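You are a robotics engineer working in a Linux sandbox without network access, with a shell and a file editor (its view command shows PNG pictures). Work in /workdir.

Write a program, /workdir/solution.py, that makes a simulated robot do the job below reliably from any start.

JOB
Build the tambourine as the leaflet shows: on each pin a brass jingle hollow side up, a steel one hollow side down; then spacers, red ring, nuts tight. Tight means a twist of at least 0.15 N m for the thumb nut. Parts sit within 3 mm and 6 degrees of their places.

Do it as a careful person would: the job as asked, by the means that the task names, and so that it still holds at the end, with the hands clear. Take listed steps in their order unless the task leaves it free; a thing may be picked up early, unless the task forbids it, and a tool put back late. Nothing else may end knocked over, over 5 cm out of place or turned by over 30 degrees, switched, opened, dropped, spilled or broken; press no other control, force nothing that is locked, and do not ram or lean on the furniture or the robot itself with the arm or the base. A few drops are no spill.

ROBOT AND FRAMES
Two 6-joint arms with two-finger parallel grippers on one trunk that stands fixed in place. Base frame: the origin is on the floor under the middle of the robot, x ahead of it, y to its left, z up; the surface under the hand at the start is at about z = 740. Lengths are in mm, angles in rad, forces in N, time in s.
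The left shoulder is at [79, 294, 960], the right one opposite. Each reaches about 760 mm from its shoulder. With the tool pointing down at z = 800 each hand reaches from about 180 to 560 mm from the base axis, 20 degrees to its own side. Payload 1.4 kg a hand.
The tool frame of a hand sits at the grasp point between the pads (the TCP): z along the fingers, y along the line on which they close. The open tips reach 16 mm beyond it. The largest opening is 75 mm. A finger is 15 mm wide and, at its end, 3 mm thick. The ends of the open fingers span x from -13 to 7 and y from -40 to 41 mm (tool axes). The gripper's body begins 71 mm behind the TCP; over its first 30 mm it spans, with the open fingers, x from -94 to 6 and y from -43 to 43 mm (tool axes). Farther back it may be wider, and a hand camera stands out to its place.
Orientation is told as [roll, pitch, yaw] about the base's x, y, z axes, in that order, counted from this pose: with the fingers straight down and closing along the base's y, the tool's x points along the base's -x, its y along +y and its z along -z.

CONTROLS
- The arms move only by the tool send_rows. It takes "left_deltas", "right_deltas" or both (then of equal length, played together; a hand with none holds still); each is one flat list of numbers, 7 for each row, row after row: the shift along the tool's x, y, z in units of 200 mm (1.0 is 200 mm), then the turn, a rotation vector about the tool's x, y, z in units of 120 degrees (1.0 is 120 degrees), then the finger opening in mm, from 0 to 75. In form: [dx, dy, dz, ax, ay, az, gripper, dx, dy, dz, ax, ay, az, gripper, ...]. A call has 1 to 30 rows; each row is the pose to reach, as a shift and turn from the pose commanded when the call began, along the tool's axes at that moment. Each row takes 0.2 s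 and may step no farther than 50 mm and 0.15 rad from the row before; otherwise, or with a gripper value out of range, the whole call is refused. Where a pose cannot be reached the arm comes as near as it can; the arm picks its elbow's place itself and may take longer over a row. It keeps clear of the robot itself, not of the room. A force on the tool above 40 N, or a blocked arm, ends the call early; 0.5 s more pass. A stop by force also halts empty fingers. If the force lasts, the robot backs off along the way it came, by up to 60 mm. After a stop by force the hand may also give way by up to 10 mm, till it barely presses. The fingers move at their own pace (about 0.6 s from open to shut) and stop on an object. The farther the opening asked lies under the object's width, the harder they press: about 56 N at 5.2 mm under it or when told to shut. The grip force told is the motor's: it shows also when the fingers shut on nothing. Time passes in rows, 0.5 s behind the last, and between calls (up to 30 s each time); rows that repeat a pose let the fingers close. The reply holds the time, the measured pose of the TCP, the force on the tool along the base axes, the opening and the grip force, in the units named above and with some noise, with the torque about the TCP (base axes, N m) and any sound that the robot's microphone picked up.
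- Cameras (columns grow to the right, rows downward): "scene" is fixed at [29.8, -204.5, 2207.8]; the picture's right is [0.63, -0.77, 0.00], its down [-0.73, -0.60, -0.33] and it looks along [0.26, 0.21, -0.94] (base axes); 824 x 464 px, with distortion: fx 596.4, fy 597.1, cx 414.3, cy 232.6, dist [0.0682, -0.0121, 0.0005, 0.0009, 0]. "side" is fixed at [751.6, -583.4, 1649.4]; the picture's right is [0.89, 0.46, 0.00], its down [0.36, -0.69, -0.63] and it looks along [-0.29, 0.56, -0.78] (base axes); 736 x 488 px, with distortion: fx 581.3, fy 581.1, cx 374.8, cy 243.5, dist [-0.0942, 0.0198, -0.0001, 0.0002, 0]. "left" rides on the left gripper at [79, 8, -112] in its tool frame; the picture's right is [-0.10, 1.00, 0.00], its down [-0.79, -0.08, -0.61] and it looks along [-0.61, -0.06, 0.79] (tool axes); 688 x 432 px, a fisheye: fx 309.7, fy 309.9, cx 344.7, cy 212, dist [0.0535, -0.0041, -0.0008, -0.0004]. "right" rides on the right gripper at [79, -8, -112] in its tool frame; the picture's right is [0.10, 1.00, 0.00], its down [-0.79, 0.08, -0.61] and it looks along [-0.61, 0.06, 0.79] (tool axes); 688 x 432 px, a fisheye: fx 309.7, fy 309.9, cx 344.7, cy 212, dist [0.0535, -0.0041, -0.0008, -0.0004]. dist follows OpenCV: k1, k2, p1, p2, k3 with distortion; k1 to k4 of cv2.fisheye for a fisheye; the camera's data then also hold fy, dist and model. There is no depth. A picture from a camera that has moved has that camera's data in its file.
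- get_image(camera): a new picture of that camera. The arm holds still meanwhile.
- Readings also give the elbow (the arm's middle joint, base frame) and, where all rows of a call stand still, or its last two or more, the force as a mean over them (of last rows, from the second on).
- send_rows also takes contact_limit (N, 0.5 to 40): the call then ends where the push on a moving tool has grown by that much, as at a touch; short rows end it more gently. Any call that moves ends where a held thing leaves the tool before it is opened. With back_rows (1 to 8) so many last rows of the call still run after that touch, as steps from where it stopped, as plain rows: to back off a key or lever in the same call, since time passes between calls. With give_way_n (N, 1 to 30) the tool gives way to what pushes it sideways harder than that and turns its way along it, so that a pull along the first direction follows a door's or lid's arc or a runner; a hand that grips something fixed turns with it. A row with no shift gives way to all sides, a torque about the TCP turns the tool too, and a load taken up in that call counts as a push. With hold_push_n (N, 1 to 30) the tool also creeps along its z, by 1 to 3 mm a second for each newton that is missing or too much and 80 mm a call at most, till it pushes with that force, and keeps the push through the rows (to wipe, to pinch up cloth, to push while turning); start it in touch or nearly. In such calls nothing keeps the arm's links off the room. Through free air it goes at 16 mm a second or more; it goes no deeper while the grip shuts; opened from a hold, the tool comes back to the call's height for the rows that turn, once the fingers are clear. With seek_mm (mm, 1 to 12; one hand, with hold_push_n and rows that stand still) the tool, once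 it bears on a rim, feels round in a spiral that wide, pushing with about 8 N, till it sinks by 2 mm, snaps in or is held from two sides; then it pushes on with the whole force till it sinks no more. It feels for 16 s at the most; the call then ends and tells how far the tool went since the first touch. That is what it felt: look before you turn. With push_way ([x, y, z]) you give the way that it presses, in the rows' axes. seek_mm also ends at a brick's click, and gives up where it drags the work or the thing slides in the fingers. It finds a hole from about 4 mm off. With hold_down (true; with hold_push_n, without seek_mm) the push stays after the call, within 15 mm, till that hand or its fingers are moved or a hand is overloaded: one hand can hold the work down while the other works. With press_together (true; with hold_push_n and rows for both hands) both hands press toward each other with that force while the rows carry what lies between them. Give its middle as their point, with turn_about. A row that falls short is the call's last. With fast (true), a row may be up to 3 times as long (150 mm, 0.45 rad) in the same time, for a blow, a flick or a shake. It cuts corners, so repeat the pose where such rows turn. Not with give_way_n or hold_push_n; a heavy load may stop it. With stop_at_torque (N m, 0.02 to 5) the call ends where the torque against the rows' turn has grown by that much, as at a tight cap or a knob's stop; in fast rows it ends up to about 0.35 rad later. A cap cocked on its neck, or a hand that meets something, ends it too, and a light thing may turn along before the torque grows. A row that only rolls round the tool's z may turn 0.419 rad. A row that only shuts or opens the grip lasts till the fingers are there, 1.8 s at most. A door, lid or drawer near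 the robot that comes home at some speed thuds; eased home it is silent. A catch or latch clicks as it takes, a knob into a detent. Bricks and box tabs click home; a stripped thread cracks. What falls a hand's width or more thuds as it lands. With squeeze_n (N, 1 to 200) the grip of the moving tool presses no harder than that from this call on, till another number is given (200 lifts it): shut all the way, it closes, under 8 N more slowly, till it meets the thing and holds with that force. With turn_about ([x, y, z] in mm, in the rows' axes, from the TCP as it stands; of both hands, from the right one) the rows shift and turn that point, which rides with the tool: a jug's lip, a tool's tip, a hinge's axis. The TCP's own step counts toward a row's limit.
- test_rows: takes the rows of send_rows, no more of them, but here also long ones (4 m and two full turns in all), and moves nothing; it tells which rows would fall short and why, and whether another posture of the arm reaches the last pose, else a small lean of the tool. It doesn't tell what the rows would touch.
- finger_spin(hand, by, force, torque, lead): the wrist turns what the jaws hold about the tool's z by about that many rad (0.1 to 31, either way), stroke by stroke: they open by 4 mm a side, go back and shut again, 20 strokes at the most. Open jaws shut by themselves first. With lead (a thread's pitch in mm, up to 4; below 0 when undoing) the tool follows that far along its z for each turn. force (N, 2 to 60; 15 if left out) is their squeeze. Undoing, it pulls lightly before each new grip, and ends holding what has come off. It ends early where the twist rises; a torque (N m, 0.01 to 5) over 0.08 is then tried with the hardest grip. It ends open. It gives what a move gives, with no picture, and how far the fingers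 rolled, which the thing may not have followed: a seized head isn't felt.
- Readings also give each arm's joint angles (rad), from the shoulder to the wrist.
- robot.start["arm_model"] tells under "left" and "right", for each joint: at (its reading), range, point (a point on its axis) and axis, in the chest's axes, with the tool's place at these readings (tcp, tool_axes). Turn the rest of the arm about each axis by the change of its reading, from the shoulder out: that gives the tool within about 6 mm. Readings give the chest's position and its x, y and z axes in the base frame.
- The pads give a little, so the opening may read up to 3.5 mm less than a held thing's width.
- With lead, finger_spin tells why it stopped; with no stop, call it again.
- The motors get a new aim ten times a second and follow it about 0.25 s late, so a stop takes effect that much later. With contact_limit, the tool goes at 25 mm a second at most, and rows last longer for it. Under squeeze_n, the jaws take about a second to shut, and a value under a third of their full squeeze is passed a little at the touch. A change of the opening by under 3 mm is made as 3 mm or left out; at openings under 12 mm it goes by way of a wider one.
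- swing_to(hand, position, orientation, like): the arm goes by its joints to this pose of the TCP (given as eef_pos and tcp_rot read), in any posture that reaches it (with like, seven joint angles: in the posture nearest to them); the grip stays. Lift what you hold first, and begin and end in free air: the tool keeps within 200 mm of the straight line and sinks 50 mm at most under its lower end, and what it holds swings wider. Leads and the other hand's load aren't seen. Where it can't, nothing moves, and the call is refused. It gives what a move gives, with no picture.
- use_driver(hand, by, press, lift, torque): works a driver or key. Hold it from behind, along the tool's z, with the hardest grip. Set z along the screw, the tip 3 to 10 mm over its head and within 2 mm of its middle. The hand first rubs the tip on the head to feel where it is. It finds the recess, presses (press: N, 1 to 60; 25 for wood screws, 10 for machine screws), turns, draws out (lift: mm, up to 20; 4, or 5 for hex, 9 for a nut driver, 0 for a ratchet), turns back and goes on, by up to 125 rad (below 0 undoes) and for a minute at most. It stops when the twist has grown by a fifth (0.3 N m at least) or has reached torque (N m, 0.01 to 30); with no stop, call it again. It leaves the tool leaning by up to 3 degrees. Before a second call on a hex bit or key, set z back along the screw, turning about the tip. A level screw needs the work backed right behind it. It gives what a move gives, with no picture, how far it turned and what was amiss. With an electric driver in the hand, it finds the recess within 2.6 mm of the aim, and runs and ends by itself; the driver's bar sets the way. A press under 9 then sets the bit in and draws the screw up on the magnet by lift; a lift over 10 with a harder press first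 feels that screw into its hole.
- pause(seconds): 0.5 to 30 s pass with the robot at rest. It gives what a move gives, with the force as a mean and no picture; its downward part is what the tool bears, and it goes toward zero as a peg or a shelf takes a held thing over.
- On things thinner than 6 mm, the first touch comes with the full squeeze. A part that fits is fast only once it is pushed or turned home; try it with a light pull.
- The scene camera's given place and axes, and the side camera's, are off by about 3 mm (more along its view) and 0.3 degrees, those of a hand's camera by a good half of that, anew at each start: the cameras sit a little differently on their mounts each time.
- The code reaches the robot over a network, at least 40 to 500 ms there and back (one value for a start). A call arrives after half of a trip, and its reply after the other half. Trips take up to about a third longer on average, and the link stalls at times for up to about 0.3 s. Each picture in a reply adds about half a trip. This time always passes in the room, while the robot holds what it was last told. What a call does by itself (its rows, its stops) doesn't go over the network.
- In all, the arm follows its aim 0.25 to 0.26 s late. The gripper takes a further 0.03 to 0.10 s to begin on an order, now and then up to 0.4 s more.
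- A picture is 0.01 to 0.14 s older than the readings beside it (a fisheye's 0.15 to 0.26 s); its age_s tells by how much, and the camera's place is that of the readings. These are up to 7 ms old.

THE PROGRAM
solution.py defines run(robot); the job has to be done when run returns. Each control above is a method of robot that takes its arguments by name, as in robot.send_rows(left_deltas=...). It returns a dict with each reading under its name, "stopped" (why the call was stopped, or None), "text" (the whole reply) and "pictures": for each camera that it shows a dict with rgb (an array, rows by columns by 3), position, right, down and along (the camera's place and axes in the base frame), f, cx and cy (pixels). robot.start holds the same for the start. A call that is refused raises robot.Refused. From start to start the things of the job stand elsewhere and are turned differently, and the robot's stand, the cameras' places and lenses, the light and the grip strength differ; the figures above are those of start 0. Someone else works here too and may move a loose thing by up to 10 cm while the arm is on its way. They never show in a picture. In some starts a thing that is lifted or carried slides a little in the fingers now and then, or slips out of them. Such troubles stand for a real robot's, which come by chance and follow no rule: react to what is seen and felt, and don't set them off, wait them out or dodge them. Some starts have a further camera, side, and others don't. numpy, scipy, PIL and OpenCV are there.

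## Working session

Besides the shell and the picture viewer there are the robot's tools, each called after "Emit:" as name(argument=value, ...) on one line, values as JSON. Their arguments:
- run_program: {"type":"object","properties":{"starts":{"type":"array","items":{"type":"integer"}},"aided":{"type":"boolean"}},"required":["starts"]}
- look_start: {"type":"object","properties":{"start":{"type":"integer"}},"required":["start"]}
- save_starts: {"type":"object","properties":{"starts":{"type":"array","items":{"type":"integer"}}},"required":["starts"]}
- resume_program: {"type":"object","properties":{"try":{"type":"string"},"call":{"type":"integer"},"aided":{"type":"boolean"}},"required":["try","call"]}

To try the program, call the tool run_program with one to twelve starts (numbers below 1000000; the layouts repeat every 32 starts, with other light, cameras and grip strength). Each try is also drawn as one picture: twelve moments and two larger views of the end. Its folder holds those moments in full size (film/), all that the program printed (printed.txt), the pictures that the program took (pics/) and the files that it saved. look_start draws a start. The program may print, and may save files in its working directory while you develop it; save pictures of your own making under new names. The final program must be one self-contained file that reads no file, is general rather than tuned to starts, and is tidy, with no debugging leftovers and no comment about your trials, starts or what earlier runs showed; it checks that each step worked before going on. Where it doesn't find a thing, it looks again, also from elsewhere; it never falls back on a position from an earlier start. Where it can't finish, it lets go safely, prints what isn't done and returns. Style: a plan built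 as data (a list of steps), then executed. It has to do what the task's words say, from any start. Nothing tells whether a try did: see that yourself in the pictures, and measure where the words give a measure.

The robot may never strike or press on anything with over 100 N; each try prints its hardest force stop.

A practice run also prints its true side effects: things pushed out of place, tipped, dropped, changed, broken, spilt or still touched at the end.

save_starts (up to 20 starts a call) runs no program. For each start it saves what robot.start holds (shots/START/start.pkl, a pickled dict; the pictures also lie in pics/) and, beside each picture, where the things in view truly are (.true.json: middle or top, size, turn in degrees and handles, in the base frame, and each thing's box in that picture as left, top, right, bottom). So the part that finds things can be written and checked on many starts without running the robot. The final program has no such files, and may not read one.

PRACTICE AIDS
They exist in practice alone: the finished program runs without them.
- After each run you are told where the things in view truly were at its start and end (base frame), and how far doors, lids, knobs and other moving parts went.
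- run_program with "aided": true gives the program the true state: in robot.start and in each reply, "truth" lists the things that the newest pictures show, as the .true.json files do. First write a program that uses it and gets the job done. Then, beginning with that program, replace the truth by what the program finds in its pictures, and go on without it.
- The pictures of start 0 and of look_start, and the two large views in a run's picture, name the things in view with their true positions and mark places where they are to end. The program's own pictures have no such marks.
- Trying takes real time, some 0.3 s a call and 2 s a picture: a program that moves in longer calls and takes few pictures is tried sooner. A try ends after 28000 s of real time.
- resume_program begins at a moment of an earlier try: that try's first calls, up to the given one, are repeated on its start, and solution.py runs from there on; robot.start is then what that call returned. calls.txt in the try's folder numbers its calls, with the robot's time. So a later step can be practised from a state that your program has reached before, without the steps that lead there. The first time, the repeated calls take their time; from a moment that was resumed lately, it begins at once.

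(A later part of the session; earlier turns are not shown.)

```bash
cd /workdir; cat src/70_rings.py src/80_nuts.py src/90_plan.py
```

```text
# ------------------------------------------------------------------------------ handling the two rings

HOME = np.array([343.0, 38.0, TABLE])  # where both hands reach every post of the ring
BETWEEN_POSTS = (np.arange(9) + 0.5) * POST_STEP
HOLES = BOLT_CIRCLE * ray(np.array(STUDS) * POST_STEP)


def hand_for(held, pose):
    """The tool's pose at which what it holds has this pose."""
    R = pose.R @ held.R.T
    return pose.t - R @ held.t, R


class Ringwork(Handwork):
    """Moving the rings, and putting the red one on."""

    def __init__(self, robot):
        super().__init__(robot)
        self.lifted_from = None

    def ring_grips(self, pose):
        """Ways of holding a ring by its wall (its pose in the left hand), the easiest first."""
        arm, around, options = self.left, self.obstacles(pose.t, pose.t), []
        for angle, side in itertools.product(BETWEEN_POSTS, (1, -1)):
            for lean in LEANS[::2]:
                R = attitude(pose.yaw + angle + side * np.pi / 2, lean)
                p = pose.place(BOLT_CIRCLE * ray(angle) + (2 + R[2] @ (PAD - low_tip(R))) * UP) - R @ PAD
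                q = arm.at_ease(p, R, 0.12)
                if q is not None:
                    cost = arm.crowding(q, 46, around) + 8 * lean + 0.5 * abs(q[5])
                    options += [(cost + arm.shuns(p, R), within((p, R), pose))] * bool(cost < 20)
                    break
        return [grip for _, grip in sorted(options, key=lambda option: option[0])]

    def lift_ring(self, kind, pose, grip):
        """Take a ring by its wall and lift it."""
        arm = self.left
        outline, test, marks = self.ring_model() if kind == "pin ring" else (RED_OUTLINE, red_edge, hole_marks)
        p, R = hand_for(grip, pose)
        self.make_room_for(arm)
        arm.follow(arm.route(arm.upward(arm.reach(p, R), 45)[-1]), grip=75)
        seen = fit(arm.look(), outline, test, pose, [0.005, 0.005, 0.03, 6, 6, 4], (12, 6, 3, 2, 2), extra=marks)
        say("  lift", kind, round(seen.share, 2), seen.count, seen.t - pose.t, "lean", round(lean_of(R), 2))  # DEV
        if seen.share < 0.55 or seen.count < 30:
            raise Trouble(f"the {kind} is not where it was")
        pose = Pose(seen.t, level(seen).R)
        p, R = hand_for(grip, pose)
        for _ in range(3):
            arm.approach(p + UP, R, grip=48)
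            if np.abs(arm.pose()[0] - p - UP).max() < 2:
                break
        arm.dip(low_tip(R), pose.t[2] - 2, relax=True, step=2.5)
        say("  tips", arm.point(low_tip(R))[2] - pose.t[2], arm.force)  # DEV
        held = within(arm.pose(), pose)
        arm.set_grip(0, squeeze_n=200)
        say("  closed", arm.opening)  # DEV
        if abs(arm.opening - RING_OUT + RING_IN + 1) > 3:
            self.let_go(arm, 30)
            raise Trouble(f"the fingers missed the {kind}")
        arm.held, self.lifted_from = (kind, held), pose
        self.setbacks = 0
        self.forget(kind, pose.t)
        arm.rise(18, 6)

    def lay_ring(self, goal):
        """Lay the ring that the left hand holds on the mat. Gives its pose there."""
        arm, grip = self.left, self.left.held[1]
        p, R = hand_for(grip, goal)
        arm.approach(p + 6 * UP, R, learn=False)
        arm.dip(np.zeros(3), p[2] - 3, step=2.5)
        pose = level(carried(arm.pose(), grip))
        self.let_go(arm, 22)
        return pose

    def clear_place(self, pose, dislike):
        """The least disliked place to which a ring can be moved; small parts that lie there are put aside."""
        small = [(kind, place) for kind in ("spacer", "nut") for place in self.loose[kind]]
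        points, room = self.room([(pose.t, 125)] + [(place, 30) for _, place in small])
        cost = dislike(points) + 10 * np.clip(122 - room, 0, None)
        for _, place in small:
            cost += 25 * (norm(points[..., :2] - place[:2], axis=2) < 150)
        home = at_height(points[np.unravel_index(cost.argmin(), cost.shape)], TABLE)
        say("home", home, cost.min())  # DEV
        for kind, place in small:
            if gap(place, home) < 150:
                self.fetch(self.left, standing(kind, place))
                self.put_down(self.left, [home, pose.t, self.ring.t])
        return home

    def carry_ring(self, kind, pose, home):
        """Move a ring to a bare place, one stud or wide hole pointing ahead if it can be; gives its new pose."""
        arm = self.left
        for grip in self.ring_grips(pose):
            options = []
            for twist in np.arange(-3, 3.1, 0.15):
                goal = Pose(home, turn(twist * UP) @ pose.R)
                q = arm.at_ease(*hand_for(grip, goal), 0.2)
                if q is not None:
                    askew = abs(wrap(goal.yaw - 0.2, 3 * POST_STEP))
                    options.append((arm.crowding(q, 40, self.obstacles(home, pose.t)) + abs(twist) + 6 * askew,
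                                    twist, goal))
            if options and min(options)[0] < 9:
                break
        else:
            raise Trouble(f"the {kind} is out of reach")
        self.lift_ring(kind, pose, grip)
        return self.lay_ring(min(options)[2])

    def learn_ring(self):
        self.overview()
        self.ring = self.study(self.left, 4, 6.0)
        self.loose["pin ring"] = []

    def bring_ring_home(self):
        """Move the pin ring to where both hands reach its posts."""
        self.note(self.look_down(self.left, HOME + [0, 90, 0]), HOME, 300.0, ["spacer", "nut"])
        home = self.clear_place(self.ring, lambda points: norm((points - HOME)[..., :2] * [1.0, 0.8], axis=2)
                                + 10 * np.clip(HOME[0] - 5 - points[..., 0], 0, None))
        self.ring_lost = True
        self.ring = turned_like(self.carry_ring("pin ring", self.ring, home), 0.2, 3 * POST_STEP)
        self.ring_lost = False

    def learn_arm(self, side):
        arm = self.left if side == "left" else self.right
        self.ring = self.study(arm, 7, 4.0 if side == "left" else 1.5)

    def capping_turn(self, grip):
        """With the red ring held so: (cost, number of posts by which to turn it onto the studs), or None."""
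        arm, options = self.left, []
        rim = self.ring.t + BOLT_CIRCLE * ray(np.arange(18) * np.pi / 9) + RED_SEAT * UP
        for posts in STUDS:
            p, R = hand_for(grip, Pose(self.ring.t + STUD_TOP * UP, self.ring.R @ turn(posts * POST_STEP * UP)))
            q = arm.at_ease(p, R, 0.2)
            if q is not None:
                options.append((arm.crowding(q, 40, []) - arm.would_see(rim, p, R).sum(), posts))
        return min(options) if options and min(options)[0] < 0 else None

    def take_red_ring(self):
        """Pick up the red ring with the hand upright; if it lies too far off for that, bring it nearer first."""
        arm = self.left
        for _ in range(2):
            pose = self.locate(arm, "red ring", self.find(arm, "red ring"))
            grips = [(self.capping_turn(grip), grip) for grip in self.ring_grips(pose) if lean_of(grip.R) < 0.3]
            grips = [(how[0] + 10 * lean_of(grip.R) + arm.shuns(*hand_for(grip, pose)), grip)
                     for how, grip in grips if how]
            if grips:
                return self.lift_ring("red ring", pose, min(grips, key=lambda option: option[0])[1])
            self.overview()
            home = self.clear_place(pose, lambda points: (
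                0.3 * norm(points - pose.t, axis=2) + 3 * np.clip(330 - points[..., 0], 0, None)
                + 3 * np.clip(norm((points - arm.shoulder)[..., :2], axis=2) - 430, 0, None)
                + 10 * np.clip(235 - norm(points - self.ring.t, axis=2), 0, None)))
            self.loose["red ring"] = [self.carry_ring("red ring", pose, home).t]
        raise Trouble("the red ring cannot be taken upright")

    def see_red_ring(self):
        """A picture from the left hand, and the pose in it of the red ring that the hand holds."""
        arm = self.left
        view = arm.look()
        red = fit(view, RED_OUTLINE, red_edge, carried(view.tool, arm.held[1]), [0.05, 0.05, 0.05, 4, 4, 4],
                  (16, 9, 5, 3, 2, 2), extra=hole_marks)
        say("    red", round(red.share, 2), red.count, len(hole_marks(view, red)), within(view.tool, red).t - arm.held[1].t, turn_of(within(view.tool, red).R @ arm.held[1].R.T) * 57.3, "tilt", red.R[:2, 2] * 57.3)  # DEV
        if red.share < 0.6 or red.count < 50:
            raise Trouble("the red ring does not show in the hand")
        arm.held = "red ring", within(view.tool, red)
        return view, red

    def ring_below(self):
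        """The tambourine's pose from a picture past the held red ring, its studs in the order of the wide holes."""
        view, red = self.see_red_ring()
        for angle in np.arange(24) * np.pi / 12:
            view.cover(view.free, red.place(np.array([
                r * ray(angle + more) + z * UP for r in (RING_IN, RING_OUT + 1) for more in (0, np.pi / 12)
                for z in (0, RED_HEIGHT)])), 2)
        ring = self.see_ring(view, covered=True) or self.lose_ring()
        a, b = truth_of(view, "top ring", red.t), truth_of(view, "pin ring", red.t)  # DEV
        record(arm='left', kind="red ring", call=CALLS[0], p=view.p, R=view.R, tool=view.tool, opening=22, seen=red, ring=ring, fitted=[list(f) for f in self.fitted], a=a, b=b, capped=False)  # DEV
        if a and b:  # DEV
            say("    TRUTH red", red.place(5 * UP) - ring.place(23 * UP) - (np.array(a["centre"]) - b["centre"]), round(np.degrees(wrap(red.yaw - ring.yaw - np.radians(a["yaw"] - b["yaw"]), 3 * POST_STEP)), 1), a["tilt"])  # DEV
        return turned_like(Pose(ring.t, ring.R), red.yaw, 3 * POST_STEP)

    def cap(self):
        """Put the red ring on, its wide holes over the studs."""
        arm = self.left
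        if not arm.held:
            self.take_red_ring()
        how = self.capping_turn(arm.held[1])
        if how is None:
            raise Trouble("the red ring cannot be held over the studs")
        below = Pose(self.ring.t, self.ring.R @ turn(how[1] * POST_STEP * UP))
        self.make_room_for(arm)
        for attempt in range(14):
            touch = arm.reach(*hand_for(arm.held[1], Pose(below.place(STUD_TOP * UP), below.R)))
            arm.approach(*arm.pose(arm.arc(touch, 16 if attempt else 30, arm.held[1].t)), drop=15)
            below = self.ring_below()
            holes, tips = arm.held[1].place(HOLES), below.place(HOLES + STUD_TOP * UP)
            q = arm.swing_onto(holes, tips)
            misses = arm.point(holes, q) - tips
            say("   hover", (q - arm.q)[FINE] * 1000, misses.ravel())  # DEV
            if norm(misses[:, :2], axis=1).max() > 0.55 + 0.04 * attempt or np.abs(misses[:, 2]).max() > 2:
                continue
            arm.line_up(holes, tips)
            say("   lined", (arm.point(holes, arm.swing_onto(holes, tips, [1])) - tips).ravel())  # DEV
            for push in (10, 14):
                arm.dip(arm.held[1].t, tips[:, 2].mean() - push)
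                depths = (tips - self.see_red_ring()[1].place(HOLES))[:, 2]
                say("   dipped", push, depths, (arm.point(arm.held[1].place(HOLES)) - below.place(HOLES))[:, :2].ravel(), arm.force)  # DEV
                if not 1.0 < depths.min() < 4:
                    break
            if depths.min() >= 4:
                break
            arm.dip(arm.held[1].t, tips[:, 2].mean() + 14, relax=True)
        else:
            raise Trouble("the red ring does not go onto the studs")
        arm.move(*hand_for(arm.held[1], Pose(below.place((RED_SEAT - 2) * UP), below.R)), 3)
        say("   lowered", (self.see_red_ring()[1].place(HOLES) - below.place(HOLES)).ravel(), arm.force)  # DEV
        self.let_go(arm, 20)
        self.capped = True

    def see_cap(self):
        """The tambourine's pose as the red ring on it shows it: raised and tilted where that is not down."""
        arm = self.left
        outline, test, marks = self.ring_model()
        for p, R in self.viewpoints(arm, self.ring.t)[:3]:
            arm.approach(p, R, grip=75)
            view = arm.look()
            pose = fit(view, outline, test, self.ring, [0.05, 0.05, 0.03, 5, 5, 6], (12, 7, 4, 3, 2, 2), extra=marks)
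            say("   capped", round(pose.share, 2), pose.count, len(marks(view, pose)), pose.t - self.ring.t, turn_of(pose.R @ self.ring.R.T) * 57.3, truth_of(view, "top ring", pose.t))  # DEV
            if pose.share > 0.55:
                self.ring = level(pose)
                return pose
        self.lose_ring()

    def press_on(self, point, force):
        """Press down on a point with the shut fingers of the left hand."""
        arm, facing = self.left, bearing(point - self.left.shoulder)
        around = self.obstacles(point, floor=TABLE + RED_SEAT + RED_HEIGHT)
        poses = [(point - R @ TIPS.mean(0), R) for lean in LEANS for turned in (0, 0.6, -0.6, 1.2, -1.2)
                 for R in [attitude(facing + turned, lean)]]
        for p, R in poses:
            q = arm.at_ease(p, R, 0.12)
            if q is not None and arm.crowding(q, 8, around) < 3:
                arm.approach(p + 4 * UP, R, grip=8)
                for share in (0.5, 1.0):
                    arm.follow([arm.arc(arm.q, -5)] * 4, settle=0, press=share * force)
                    say("   pressed", arm.point(TIPS.mean(0)) - point, arm.force)  # DEV
                arm.shift(np.zeros(6), hold=0)
                return arm.rise(30, 10)
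        raise Trouble(f"the left hand cannot press at {np.round(point)}")

    def seat_cap(self):
        """See that the red ring lies level on the spacers; a side that stands high is pressed down."""
        for force, slack in ((8, 2.5), (14, 3.0), (20, 3.5), (20, 4.5), (0, 4.5)):
            pose = self.see_cap()
            tops = pose.place(BOLT_CIRCLE * ray(BETWEEN_POSTS) + (RED_SEAT + RED_HEIGHT) * UP)
            if tops[:, 2].max() < TABLE + RED_SEAT + RED_HEIGHT + slack:
                return
            if force:
                self.press_on(tops[tops[:, 2].argmax()], force)
        raise Trouble("the red ring does not lie on the spacers")


# ----------------------------------------------------------------------------------------- the nuts

NUT_IN_HAND = np.array([0.0, 0.0, 13.0])
TIGHT = 0.33  # twist (N m) to be read at the wrist; this allows for what the joints' friction adds


def heading_of(arm):
    return bearing(-arm.pose()[1][:, 0])


def clockwise(start, end):
    """The clockwise turn from one heading to another."""
    return (start - end + 1) % (2 * np.pi) - 1


class Nutwork(Ringwork):
    """Screwing the nuts down, stroke by stroke."""

    def __init__(self, robot):
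        super().__init__(robot)
        self.tight = set()

    def see_nut(self, index, height):
        """Where a picture from the left hand shows the nut on a stud, and its height; it was about this high."""
        view = self.left.look()
        ring = self.see_ring(view) or self.lose_ring()
        for start, loose in itertools.product((height, NUT.seat, NUT.seat + 3, NUT_STARTED + 3), (False, True)):
            seen = see_part(view, "nut", Pose(ring.post(index, start)), *(
                ([0.1, 0.1, 0.01, 1, 1, 2], WIDE) if loose else ([0.01, 0.01, 0.01, 0.2, 0.2, 2], (4, 3, 2, 2))))
            say("   nut", round(seen.share, 2), seen.count, seen.t - ring.post(index, 0), within(view.tool, seen).t, ring.t, "yaw %.1f" % np.degrees(ring.yaw))  # DEV
            if seen.share > 0.6:
                return seen.t, seen.t[2] - ring.t[2]
        if not coverage(view, "dark", Pose(ring.post(index, STUD_TOP + 6)), 4, 9) > 0.6:
            self.fitted[index].remove("nut")
            self.astray["nut"] += 1
        raise Trouble(f"no nut shows on stud {index}")

    def stroke_range(self, centre):
        """The first and the last heading of the longest stroke that the left hand can make about a nut."""
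        arm, runs = self.left, [[]]
        facing = bearing(centre - arm.shoulder)
        for heading in facing + np.arange(1.8, -1.81, -0.1):
            R = attitude(heading, 0)
            q = arm.at_ease(centre - R @ NUT_IN_HAND, R, 0.07, 6)
            if q is not None and arm.crowding(q, 44, []) < 3:
                runs[-1].append(heading)
            else:
                runs.append([])
        run = max(runs, key=len)
        if len(run) < 6:
            raise Trouble("a nut is out of reach")
        return run[0], run[-1]

    def grip_nut(self, index, centre, height, heading):
        """Shut the left hand on the nut on a stud. Gives the nut's place and its height as they are seen."""
        arm, R = self.left, attitude(heading, 0)
        for slack in (1.0, 1.1, 1.2, 1.3, 1.4, 1.5):
            arm.approach(centre - R @ NUT_IN_HAND, R, drop=12, grip=44)
            centre, height = self.see_nut(index, height)
            if (np.abs(within(arm.pose(), Pose(centre)).t - NUT_IN_HAND) < slack * np.array([2.5, 3, 3.5])).all():
                arm.set_grip(0, squeeze_n=200)
                if abs(arm.opening - 2 * NUT.radius + 1) > 3:
                    break
                return centre, height
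        raise Trouble(f"the fingers miss the nut on stud {index}")

    def turn_nut(self, local, last, press, drag=0.0):
        """Turn the held nut, bearing on it, till the hand has the last heading; tells if it met resistance."""
        arm = self.left
        path = arm.circle(arm.point(local), clockwise(heading_of(arm), last), drag - UP)
        arm.follow([arm.q] * 2, settle=0, press=press)
        stopped = not path or arm.follow(path, settle=0, press=press, stop_at_torque=0.14)["stopped"]
        say("   stroke", len(path), press, drag, arm.force, arm.torque * 100, bool(stopped))  # DEV
        return stopped

    def tighten(self, local, last):
        """Turn the held nut on in small steps, pressing so that the tambourine stays; tells if it got tight."""
        arm, twists = self.left, [0.0]
        for q in arm.circle(arm.point(local), max(clockwise(heading_of(arm), last), 0), np.zeros(3), 0.1):
            arm.follow([q], settle=0, press=14)
            arm.play([arm.aim] * 3)
            twists.append(arm.torque[2])
            say("   twist %.2f %.0f" % (twists[-1], 1000 * (arm.q - q)[5]), arm.force, arm.point(local) - arm.point(local, q))  # DEV
            if np.mean(twists[-2:]) > TIGHT:
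                return True
            if sum(twist > 0.2 for twist in twists) > 5:
                return np.median(twists[-4:]) > 0.8 * TIGHT
        return False

    def release_nut(self, local, heading):
        """Let go of a nut on its stud and lift the hand, turning it back to this heading."""
        arm = self.left
        arm.shift(np.zeros(6), hold=1)
        arm.set_grip(44, 3)
        arm.follow(arm.circle(arm.point(local), -clockwise(heading, heading_of(arm)), 14 * UP, 0.28), settle=0,
                   fast=True)

    def start_nut(self, index):
        """Set a nut on a stud and give it its first turn."""
        arm = self.left
        if self.fell_into_place("nut", index):
            return self.note_fitted("nut", index)
        if not arm.held:
            self.take_for("nut", index)
        first, last = self.stroke_range(self.ring.post(index, NUT_STARTED))
        self.thread(arm, index)
        local, arm.held = arm.held[1].t * [1, 0, 1], None
        self.note_fitted("nut", index)
        self.turn_nut(local, last, 6)
        self.release_nut(local, first)

    def fasten(self, index):
        """Screw a nut onto a stud till it is tight. The strokes also keep the stud where the hand turns freely."""
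        arm = self.left
        if "nut" not in self.fitted[index]:
            self.start_nut(index)
        self.make_room_for(arm)
        height = NUT_STARTED
        centre = self.ring.post(index, height)
        keep = centre - max(0.0, gap(centre, arm.shoulder) - 430) * ray(bearing(centre - arm.shoulder))
        for _ in range(40):
            first, last = self.stroke_range(centre)
            centre, height = self.grip_nut(index, centre, height, first)
            local = within(arm.pose(), Pose(centre)).t * [1, 0, 1]
            drag = at_height(keep - centre, 0) * min(0.7, 8 / (gap(keep, centre) + 1e-6))
            if height < NUT.seat + 1:
                tight = (index in self.tight or self.turn_nut(local, last, 10)) and self.tighten(local, last)
                if tight:
                    self.tight.add(index)
                    return self.release_nut(local, heading_of(arm))
            elif height < NUT_STARTED - 1.5:
                self.turn_nut(local, last, 1.5, drag)
            else:
                self.turn_nut(local, last, 6)
            self.release_nut(local, first)
        raise Trouble(f"the nut on stud {index} does not get tight")


# ----------------------------------------------------------------------------------------- the plan

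class Job(Nutwork):
    """All the steps of the job, and the way back to a known state after one has gone wrong."""

    def stand_back(self):
        """Free the hands from what they do not carry, and lift them."""
        for arm in self.arms:
            if arm.held and arm.opening < 4:
                arm.held = None
            if arm.pose()[0][2] < CROSSING - 25:
                if not arm.held and arm.grip < 1:
                    self.let_go(arm, 20)
                else:
                    arm.rise(30, 8)

    def empty_hands(self):
        """Put what the hands hold back on the mat."""
        for arm in self.arms:
            if arm.held and arm.held[0] in PARTS:
                self.put_down(arm, [self.ring.t])
            elif arm.held:
                self.lay_ring(self.lifted_from)

    def recover(self):
        """Take stock after a step has gone wrong. A hand that still holds its part first tries again with it."""
        for arm in self.arms:
            if arm.goal and gap(arm.goal[0], arm.pose()[0]) < 40 and arm.goal[0][2] < CROSSING:
                arm.shunned.append(arm.goal)
        self.lost_at = min((arm.pose()[0] for arm in self.arms), key=lambda place: place[2])
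        self.stand_back()
        self.setbacks += 1
        if any(arm.held for arm in self.arms) and self.setbacks % 2 and not self.ring_lost:
            return
        self.empty_hands()
        self.overview()
        if self.ring and self.ring_lost:
            seen = self.loose["red ring" if self.capped else "pin ring"]
            place = min(seen, key=lambda place: gap(place, self.ring.t), default=self.ring.t)
            self.ring, self.ring_lost = self.locate(self.left, "pin ring", place), False

    def give_up(self):
        """Leave things safe: nothing held, and the hands out of the way."""
        for action in (self.stand_back, self.empty_hands, self.stand_back, self.finish):
            with contextlib.suppress(Trouble, self.robot.Refused):
                action()

    def finish(self):
        for arm in self.arms:
            self.park(arm)


Step = namedtuple("Step", "what action arguments")
ATTEMPTS = 8
PLAN = [
    Step("find the pin ring", Job.learn_ring, ()),
    Step("move the pin ring within reach of both hands", Job.bring_ring_home, ()),
    *(Step(f"calibrate the {side} arm on the pin ring", Job.learn_arm, (side,)) for side in ("left", "right")),
    *(Step(f"put a {kind} on pin {index}", Job.slip_on, (kind, index))
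      for kind in ("brass jingle", "steel jingle") for index in PINS),
    *(Step(f"put a spacer on stud {index}", Job.slip_on, ("spacer", index)) for index in STUDS),
    Step("put the red ring on", Job.cap, ()),
    Step("seat the red ring on the spacers", Job.seat_cap, ()),
    *(Step(f"screw a nut tight on stud {index}", Job.fasten, (index,)) for index in STUDS),
    *(Step(f"try the nut on stud {index} again", Job.fasten, (index,)) for index in STUDS),
    Step("draw the hands back", Job.finish, ()),
]


def perform(job, step):
    """Carry out a step, taking stock and trying again where it goes wrong; tells whether it worked."""
    for attempt in range(ATTEMPTS):
        say("STEP", step.what, attempt, "call", CALLS[0])  # DEV
        try:
            if attempt:
                job.recover()
            step.action(job, *step.arguments)
            return True
        except (Trouble, job.robot.Refused) as trouble:
            print(f"{step.what}: {trouble}")
            say("TROUBLE", trouble)  # DEV
    return False


def run(robot):
    job = Job(robot)
    for number, step in enumerate(PLAN):
        if not perform(job, step):
            job.give_up()
            print("not done:", "; ".join(step.what for step in PLAN[number:]))
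            return
    print("the tambourine is built")
```

```bash
cd /workdir; cat src/25_spot.py src/35_fallen.py; cat dev/xc.py dev/xr.py dev/ed.py dev/pp.py dev/y3.py dev/y4.py dev/drop.py dev/y2.py
```

```text
# ------------------------------------------------------------------------- spotting things roughly

def ramp(value, none, full):
    return np.clip((value - none) / (full - none), 0, 1).astype(np.float32)


def colours(view):
    """How much each pixel looks like each material, from 0 to 1."""
    smooth = np.log(cv2.GaussianBlur(view.image, (0, 0), 0.6) + 6)
    yellow, level, matness = smooth[..., 1] - smooth[..., 2], smooth[..., 1], view.matness
    mat = ramp(matness, 0.4, 0.7) * ramp(matness, 2.2, 1.6)
    wide = max(view.image.shape) / 30
    level = level - cv2.GaussianBlur(level * mat + 1e-3 * np.median(level), (0, 0), wide) / cv2.GaussianBlur(
        mat + 1e-3, (0, 0), wide)
    plain = ramp(matness, 0.75, 0.45) * ramp(matness, -0.7, -0.35) * ramp(yellow, 0.45, 0.3)
    red = ramp(matness, -1.0, -2.0) * ramp(yellow, 1.0, 0.7)
    brass = ramp(yellow, 0.65, 0.95) * ramp(matness, 0.3, 0)
    wood = ramp(matness, 0.1, -0.25) * ramp(yellow, 0.25, 0.38) * (1 - brass) * (1 - red)
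    return {"mat": mat, "red": red, "brass": brass, "ground": np.maximum(mat, wood),
            "dark": ramp(level, -0.5, -0.85) * (1 - red) * (1 - brass), "pale": plain * ramp(level, -0.75, -0.45),
            "dull": np.maximum(plain * ramp(level, 0.1, -0.3), ramp(level, -0.7, -1.0) * (1 - red) * (1 - brass))}


# kind: height seen, its colour and radii, the colour and radii of its surroundings
LOOKS = {
    "pin ring": (8, "dull", (79, 95), "mat", (50, 70)),
    "red ring": (8, "red", (79, 95), "mat", (50, 70)),
    "brass jingle": (21, "brass", (5, 19), "ground", (29, 39)),
    "steel jingle": (21, "pale", (5, 19), "ground", (29, 39)),
    "spacer": (9, "pale", (0, 7), "mat", (17, 25)),
    "nut": (11, "dark", (0, 9), "mat", (20, 28)),
}


def on_worktop(points):
    return (points[..., 0] > WORKTOP[0]) & (points[..., 0] < WORKTOP[1]) & (np.abs(points[..., 1]) < WORKTOP[2])


def spot(view, kind, centre, reach, least=0.4):
    """Places within reach of the centre where the picture shows such a thing, the likeliest first."""
    height, colour, core, ground, around = LOOKS[kind]
    step = 4.0 if "ring" in kind else 2.0
    size = np.ceil(max(core[1], around[1]) / step) * step
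    layers = np.dstack([view.colours[colour], view.colours[ground]])
    layers, free, points = plan_view(view, layers, centre, TABLE + height, reach + size, step)
    score, r = 1.0, radii(size, step)
    for index, (inner, outer) in enumerate((core, around)):
        kernel = (r >= inner) & (r <= outer)
        kernel = (kernel / kernel.sum()).astype(np.float32)
        seen = cv2.filter2D(free, -1, kernel, borderType=cv2.BORDER_CONSTANT)
        share = cv2.filter2D(layers[..., index] * free, -1, kernel, borderType=cv2.BORDER_CONSTANT) / np.maximum(
            seen, 0.25 if "ring" in kind else 0.6)
        score = score * (share if index == 0 else np.clip(share, 0, 1) ** (4 if ground == "mat" else 2))
    score = cv2.GaussianBlur(score * (norm(points[..., :2] - centre[:2], axis=2) < reach), (0, 0), 1)
    score *= on_worktop(points)
    places = []
    while score.max() > least:
        best = points[np.unravel_index(score.argmax(), score.shape)]
        near = norm(points - best, axis=2)
        weights = np.clip(score - 0.7 * score.max(), 0, None) * (near < 10)
        places.append((at_height((points * weights[..., None]).sum((0, 1)) / weights.sum(), TABLE), score.max()))
        score[near < 1.2 * core[1] + 10] = 0
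    return places


def spot_fallen(views, kind, known):
    """Places where the pictures show a patch of such a part's colour outside the known discs (place, radius)."""
    height, colour, (_, radius) = LOOKS[kind][:3]
    r, total, weight = radii(radius + 20, 2.0), 0, 1e-3
    kernels = [(mask / mask.sum()).astype(np.float32) for mask in (r <= radius, np.abs(r - radius - 14) <= 5)]
    for view in views:
        layer, free, points = plan_view(view, view.colours[colour], MIDDLE, TABLE + 0.7 * height, 680, 2.0)
        for place, size in known:
            free[norm(points[..., :2] - place[:2], axis=2) < size] = 0
        seen = [cv2.filter2D(free, -1, kernel) for kernel in kernels]
        core, around = (cv2.filter2D(layer * free, -1, kernel) / np.maximum(share, 0.6)
                        for kernel, share in zip(kernels, seen))
        total, weight = total + (core - 1.5 * around) * seen[0], weight + seen[0]
    score, places = total / weight * on_worktop(points), []
    while score.max() > 0.2 and len(places) < 12:
        places.append((at_height(points[np.unravel_index(score.argmax(), score.shape)], TABLE), score.max()))
        score[norm(points[..., :2] - places[-1][0][:2], axis=2) < 40] = 0
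    return places


# ---------------------------------------------------------------------- telling how a fallen part lies

def tilted(axis):
    """Axes whose z lies along this axis, reached by the shortest turn from upright."""
    across = np.cross(UP, axis) + [1e-9, 0, 0]
    return turn(across / norm(across) * np.arctan2(norm(across), axis[2]))


def on_sight_line(view, point, z):
    """The point at height z that lies behind or before this one in the picture."""
    return view.p + (point - view.p) * (z - view.p[2]) / (point[2] - view.p[2])


def holeness(view, radius):
    """How much each pixel looks like the middle of a hole with this radius (pixels)."""
    colour, contrast = np.log(cv2.GaussianBlur(view.image, (0, 0), 0.3 * radius) + 20), 0.8
    for step in np.round(1.7 * radius * ray(np.arange(8) * np.pi / 4)[:, :2]).astype(int):
        change = np.roll(colour, step, (0, 1)) - colour
        contrast = np.minimum(contrast, np.maximum(change[..., 0], np.minimum(2 * np.ptp(change, axis=2), 0.2)))
    return (np.sqrt(contrast) * view.free).astype(np.float32)


def small_holes(views, radius, place, reach, count):
    """Holes near a place that all the pictures show, the clearest first; each as a point for every picture."""
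    maps = [holeness(view, radius * view.focal[0] / norm(place - view.p)) for view in views]
    grid = np.arange(-reach, reach + 1, 1.5)
    points = place + np.stack(np.meshgrid(grid, grid, np.arange(0, 44, 2.0)), -1).reshape(len(grid), -1, 3)
    score = sum(sample(cv2.GaussianBlur(cv2.dilate(layer, np.ones((5, 5))), (0, 0), 1.5), view.pixels(points))
                for view, layer in zip(views, maps))
    sight = np.mean([(place - view.p) / norm(place - view.p) for view in views], axis=0)
    patch = np.stack(np.meshgrid(*[np.arange(-2.4, 2.5, 0.3)] * 2, [0]), -1).reshape(1, -1, 3)
    for _ in range(count):
        hole = points[np.unravel_index(score.argmax(), score.shape)]
        score[norm(np.cross(points - hole, sight), axis=2) < 10] = 0
        clear = [sample(layer, view.pixels(hole + patch))[0] for view, layer in zip(views, maps)]
        yield [hole + np.average(patch[0], 0, np.clip(one - 0.85 * one.max(), 1e-9, None)) for one in clear]


def rim_support(view, centres, axes, radius):
    """How well the picture shows edges along circles with these middles and axes."""
    first = np.cross(axes, [0, 1, 0])
    first /= norm(first, axis=1)[:, None]
    angles = np.arange(48)[:, None] * np.pi / 24
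    pixels = view.pixels(centres[:, None] + radius * (
        np.cos(angles) * first[:, None] + np.sin(angles) * np.cross(axes, first)[:, None]))
    along = np.roll(pixels, 1, 1) - np.roll(pixels, -1, 1)
    along /= norm(along, axis=2)[..., None]
    right, down = (sample(slope, pixels) for slope in view.slopes)
    across = (norm(right * along[..., 1:] - down * along[..., :1], axis=2)
              - norm(right * along[..., :1] + down * along[..., 1:], axis=2))
    free = sample(view.free, pixels)
    return (np.tanh(np.maximum(across, 0) / 0.12) * free).sum(1) / np.maximum(free.sum(1), 30)


def jingle_round(views, kind, holes, step):
    """The pose of the jingle that has its hole there: of all tilts and heights, those that its rim bears out."""
    leans = np.stack(np.meshgrid(*[np.arange(-0.7, 0.71, step)] * 2), -1).reshape(-1, 2)
    leans = leans[norm(leans, axis=1) < 0.72]
    axes = np.c_[leans, np.sqrt(1 - (leans ** 2).sum(1))]
    axes, radius, best = np.vstack([axes, -axes]), PARTS[kind].radius, Pose(holes[0])
    for z in np.arange(max(TABLE - 2, holes[0][2] - 10), holes[0][2] + 11, 40 * step):
        centres = [on_sight_line(view, hole, z) - EYES[kind][0] * axes for view, hole in zip(views, holes)]
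        support = np.mean([0.7 * rim_support(view, middles, axes, radius)
                           + 0.3 * rim_support(view, middles, axes, radius - 2)
                           for view, middles in zip(views, centres)], axis=0)
        if support.max() > best.share:
            best = Pose(np.mean(centres, axis=0)[support.argmax()], tilted(axes[support.argmax()]), support.max())
    return best


def in_all(views, kind, pose, spread, reaches):
    """A part's pose fitted to each of several pictures, and averaged."""
    fits = [see_part(view, kind, pose, spread, reaches) for view in views]
    shares = np.array([one.share for one in fits]) + 1e-3
    axis = np.average([one.R[:, 2] for one in fits], 0, shares ** 2)
    return Pose(np.average([one.t for one in fits], 0, shares ** 2), tilted(axis), shares.mean())


def fallen_jingle(views, kind, place, others):
    """The pose of a jingle that lies anyhow near a place and is none of the others, or None."""
    options = []
    for holes in small_holes(views, EYES[kind][1], place, 70, 10):
        brass = any(coverage(view, "brass", Pose(hole), 5, 14) > 0.3 for view, hole in zip(views, holes))
        if brass == (kind == "brass jingle"):
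            pose = jingle_round(views, kind, holes, 0.1)
            known = any(gap(pose.t, other) < 12 for other in others)
            options.append((pose.share - gap(pose.t, place) / 400 - 0.4 * known, len(options), holes))
    if not options or max(options)[0] < 0.3:
        return None
    pose = jingle_round(views, kind, max(options)[2], 0.05)
    fitted = in_all(views, kind, pose, [0.02, 0.02, 0.02, 4, 4, 4], (4, 3, 2, 2))
    return fitted if fitted.share > 0.6 else pose

import pickle,traceback,copy,os
LOG=open('log.txt','w'); CLOCK=[0]; CALLS=[0]; RECORDS=[]
def say(*a): print(f'{CLOCK[0]:.0f}',*a,file=LOG,flush=True)
np.set_printoptions(precision=1,suppress=True,linewidth=200)
def plain(x): return dict(t=x.t,R=x.R) if isinstance(x,Pose) else x
def record(**k):
    RECORDS.append({a:plain(b) for a,b in k.items()}); pickle.dump(RECORDS,open('records.pkl','wb'))
def truth_of(v,name,near):
    c=[t for t in (v.truth or []) if t['name']==name]
    return min(c,key=lambda t:gap(t['centre'],near)) if c else None
class Counting:
    def __init__(s,r): s.r=r; s.start=r.start; s.Refused=r.Refused
    def __getattr__(s,n):
        f=getattr(s.r,n)
        def g(*a,**k):
            CALLS[0]+=1
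            return f(*a,**k)
        return g
def freeze(x):
    if isinstance(x,Counting): return ('ROBOT',)
    if isinstance(x,(Pose,View,Chain,Arm,Bench)):
        d=dict(x.__dict__)
        if isinstance(x,View):
            d.pop('colours',None); d.pop('slopes',None) 
            if d['image'].ndim==3:
                d['image']=cv2.imencode('.jpg',d['image'].astype(np.uint8))[1].tobytes(); d['free']=cv2.imencode('.png',d['free'].astype(np.uint8))[1].tobytes(); d['matness']=cv2.imencode('.jpg',np.clip(d['matness']*30+170,0,255).astype(np.uint8))[1].tobytes()
        return ('OBJ',type(x).__name__,freeze(d))
    if isinstance(x,Counter): return ('CNT',dict(x))
    if isinstance(x,Lying): return ('LYI',[freeze(v) for v in x])
    if isinstance(x,dict): return {k:freeze(v) for k,v in x.items() if k!='arms'}
    if isinstance(x,list): return [freeze(v) for v in x]
    if isinstance(x,Sighting): return ('SIG',[freeze(v) for v in x])
    if isinstance(x,tuple): return ('TUP',[freeze(v) for v in x])
    return x
def thaw(x,robot):
    if isinstance(x,tuple):
        if x[0]=='ROBOT': return robot
        if x[0]=='SIG': return Sighting(*(thaw(v,robot) for v in x[1]))
        if x[0]=='CNT': return Counter(x[1])
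        if x[0]=='LYI': return Lying(*(thaw(v,robot) for v in x[1]))
        if x[0]=='TUP': return tuple(thaw(v,robot) for v in x[1])
        o=object.__new__(globals()[x[1]]); o.__dict__.update(thaw(x[2],robot))
        if x[1]=='View':
            if isinstance(o.image,bytes):
                o.image,o.free,o.matness=(cv2.imdecode(np.frombuffer(b,np.uint8),-1) for b in(o.image,o.free,o.matness)); o.matness=(o.matness-170.)/30
            for k in('image','free','matness'): setattr(o,k,getattr(o,k).astype(np.float32))
        return o
    if isinstance(x,dict): return {k:thaw(v,robot) for k,v in x.items()}
    if isinstance(x,list): return [thaw(v,robot) for v in x]
    return x
def save(J,name):
    pickle.dump((CALLS[0],freeze(J)),open(f'state_{name}.pkl','wb')); say('SAVED',name,'call',CALLS[0])
def load(robot,path):
    CALLS[0],f=pickle.load(open(path,'rb')); return upgrade(thaw(f,robot))
def attempt(f,*a,n=3):
    for k in range(n):
        say('STEP',f.__name__,a,k,'call',CALLS[0])
        try: return f(*a) or True
        except Trouble as e: say('TROUBLE',e)
def upgrade(J):
    for k,v in dict(ring_lost=False,tight=set(),mirages={k:[] for k in LOOKS},astray=Counter(),lost_at=MIDDLE,bosses=[],setbacks=0,lifted_from=None).items(): J.__dict__.setdefault(k,v)
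    J.arms=(J.left,J.right)
    if ('left','nut') not in getattr(J,'depth_errors',{}): J.depth_errors={(a.side,k):[0.0] for a in J.arms for k in PARTS}
    for a in J.arms:
        for k,v in dict(wall=NEAREST_WALL,midlines=[],rises=[],shunned=[],goal=None).items(): a.__dict__.setdefault(k,v)
    return J
def run(robot):
    robot=Counting(robot); first=0
    s=open('/workdir/dev/from.txt').read().split()
    if s:
        J=load(robot,f'/workdir/runs/{s[0]}/state_{s[1]}.pkl'); first=int(s[2]) if len(s)>2 else int(s[1])
    else: J=Job(robot)
    last=int(s[3]) if len(s)>3 else 99
    for n,step in enumerate(PLAN):
        if n<first or n>last: continue
        if n==4: save(J,'home')
        if n>0: save(J,n)
        if not perform(J,step):
            J.give_up(); say('GAVE UP',n); return
    say('DONE')
def sub(f,*pairs):
    s=open(f).read()
    for a,b in pairs:
        assert a in s,(f,a); s=s.replace(a,b)
    open(f,'w').write(s)
def cut(f,a,b,new=''):
    s=open(f).read(); i=s.index(a); j=s.index(b,i) if b else len(s); open(f,'w').write(s[:i]+new+s[j:])
exec(open('/workdir/dev/lib.py').read())
# pp.py run time... : montage of the pictures taken nearest to these clock times
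run=sys.argv[1]; C=[(int(l.split()[0]),float(l.split()[1])) for l in open(f'/workdir/runs/{run}/calls.txt') if 'get_image' in l]
ims=[]
for t in sys.argv[2:]:
    c=min(C,key=lambda c:abs(c[1]-float(t))); f=picpath(run,c[0]); print(c,f); ims.append(cv2.resize(gam(cv2.imread(f)),(688,432)))
if len(ims)%2: ims.append(0*ims[0])
cv2.imwrite('/tmp/a.png',np.vstack([np.hstack(ims[k:k+2]) for k in range(0,len(ims),2)]))
def run(robot):
    robot=Counting(robot); s=open('/workdir/dev/from.txt').read().split()
    J=load(robot,f'/workdir/runs/{s[0]}/state_19.pkl'); J.capped=True
    for a in J.arms: a.take(robot.r.pause(seconds=0.5)); a.aim=a.q.copy(); a.adrift=True; a.grip=a.opening
    try: J.seat_cap()
    except Trouble as e: say('TROUBLE',e)
    say('DONE')
def run(robot):
    rng=np.random.default_rng(int(abs(robot.start['left_eef_pos'][0]*10+robot.start['right_eef_pos'][1]*77)))
    robot=Dropping(robot); J=robot.J=Job(robot)
    for step in PLAN[:4]:
        if not perform(J,step): return
    save(J,'home'); global ATTEMPTS; ATTEMPTS=3
    for n,(kind,index,how) in enumerate([('brass jingle',1,''),('brass jingle',2,'put'),('brass jingle',4,'drop'),('steel jingle',1,''),('steel jingle',2,'put'),('steel jingle',4,'drop'),('spacer',0,'put')]):
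        save(J,f'x{n}'); say('CASE',kind,index,how)
        try:
            if how=='put':
                arm=J.take_for(kind,index); l=J.put_down(arm,[J.ring.t]); say('PUT',l.pose.t)
            if how=='drop': robot.at=rng.uniform(); robot.op=2*PARTS[kind].radius+12
        except Trouble as e: say('TROUBLE',e); J.stand_back()
        if not perform(J,Step(f'{kind} {index}',Job.slip_on,(kind,index))):
            say('FAILED',kind,how); J.give_up(); J.astray[kind]=0
            if kind=='brass jingle': J.fitted[index]=[]
    say('DONE')
class Dropping(Counting):
    at=None
    def send_rows(s,**k):
        CALLS[0]+=1
        key=[n for n in k if n.endswith('_deltas')][0]
        if s.at is not None and s.J.__dict__[key[:-7]].held and len(k[key])>7*14:
            D=np.reshape(k[key],(-1,7)); n=max(1,int(s.at*(len(D)-8))); D=D[:n+3].copy(); D[n:,6]=s.op; k[key]=D.ravel().tolist(); s.at=None
            r=s.r.send_rows(**k); r=dict(r); r['stopped']='the held thing left the tool'; s.J.__dict__[key[:-7]].grip=s.op; return r
        return s.r.send_rows(**k)
def run(robot):
    J=Job(robot); L,Rr=J.left,J.right; out=[]
    C=np.array([400,0,960.])
    def facing_pose(arm,roll,back):
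        s=np.sign(arm.shoulder[1]); R=attitude(-s*np.pi/2,np.pi/2)@turn(roll*UP); return C-R@PAD-back*R[:,2],R
    for rl,rr in ((-.79,.79),(.79,-.79)):
        try:
            L.travel(*facing_pose(L,rl,0),grip=45); Rr.travel(*facing_pose(Rr,rr,90),grip=69)
            for back in (50,25,12,0,-6):
                r=Rr.move(*facing_pose(Rr,rr,back),8); say(rl,rr,back,Rr.pose()[0]-facing_pose(Rr,rr,back)[0],L.pose()[0]-facing_pose(L,rl,0)[0],Rr.force,Rr.adrift)
                if back in(25,0): Rr.look()
            Rr.set_grip(45); say(Rr.opening,Rr.adrift)
            Rr.move(*facing_pose(Rr,rr,90),15)
        except Trouble as e: say('T',e)
    L.set_grip(75)
    L.travel(*facing_pose(L,0,0))
    # the right camera looks at the left fingers from the side
    for p,R in ((C+[0,-50,0],attitude(np.pi/2,np.pi/2)),):
        pass
    best=[]
    for h,l,r in itertools.product(np.arange(-1,2.1,.3),np.arange(0,1.6,.2),np.arange(-1.5,1.6,.3)):
        R=attitude(h,l)@turn(r*UP); eye=C+[-125,0,25]; p=eye-R@Rr.mount[0]; a=(R@Rr.mount[1])[:,2]
        if Rr.joints_for(p,R,margin=.1) is not None and norm(p+17*R[:,2]-C)>75 and p[1]<-40: best.append((a@(C-eye)/norm(C-eye),h,l,r,p,R))
    b=max(best,key=lambda b:b[0]); say(b[:5]); Rr.travel(*b[4:],grip=75); v=Rr.look(); record(p=v.p,R=v.R,tool=v.tool,opening=75,call=0,L=L.pose())
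```

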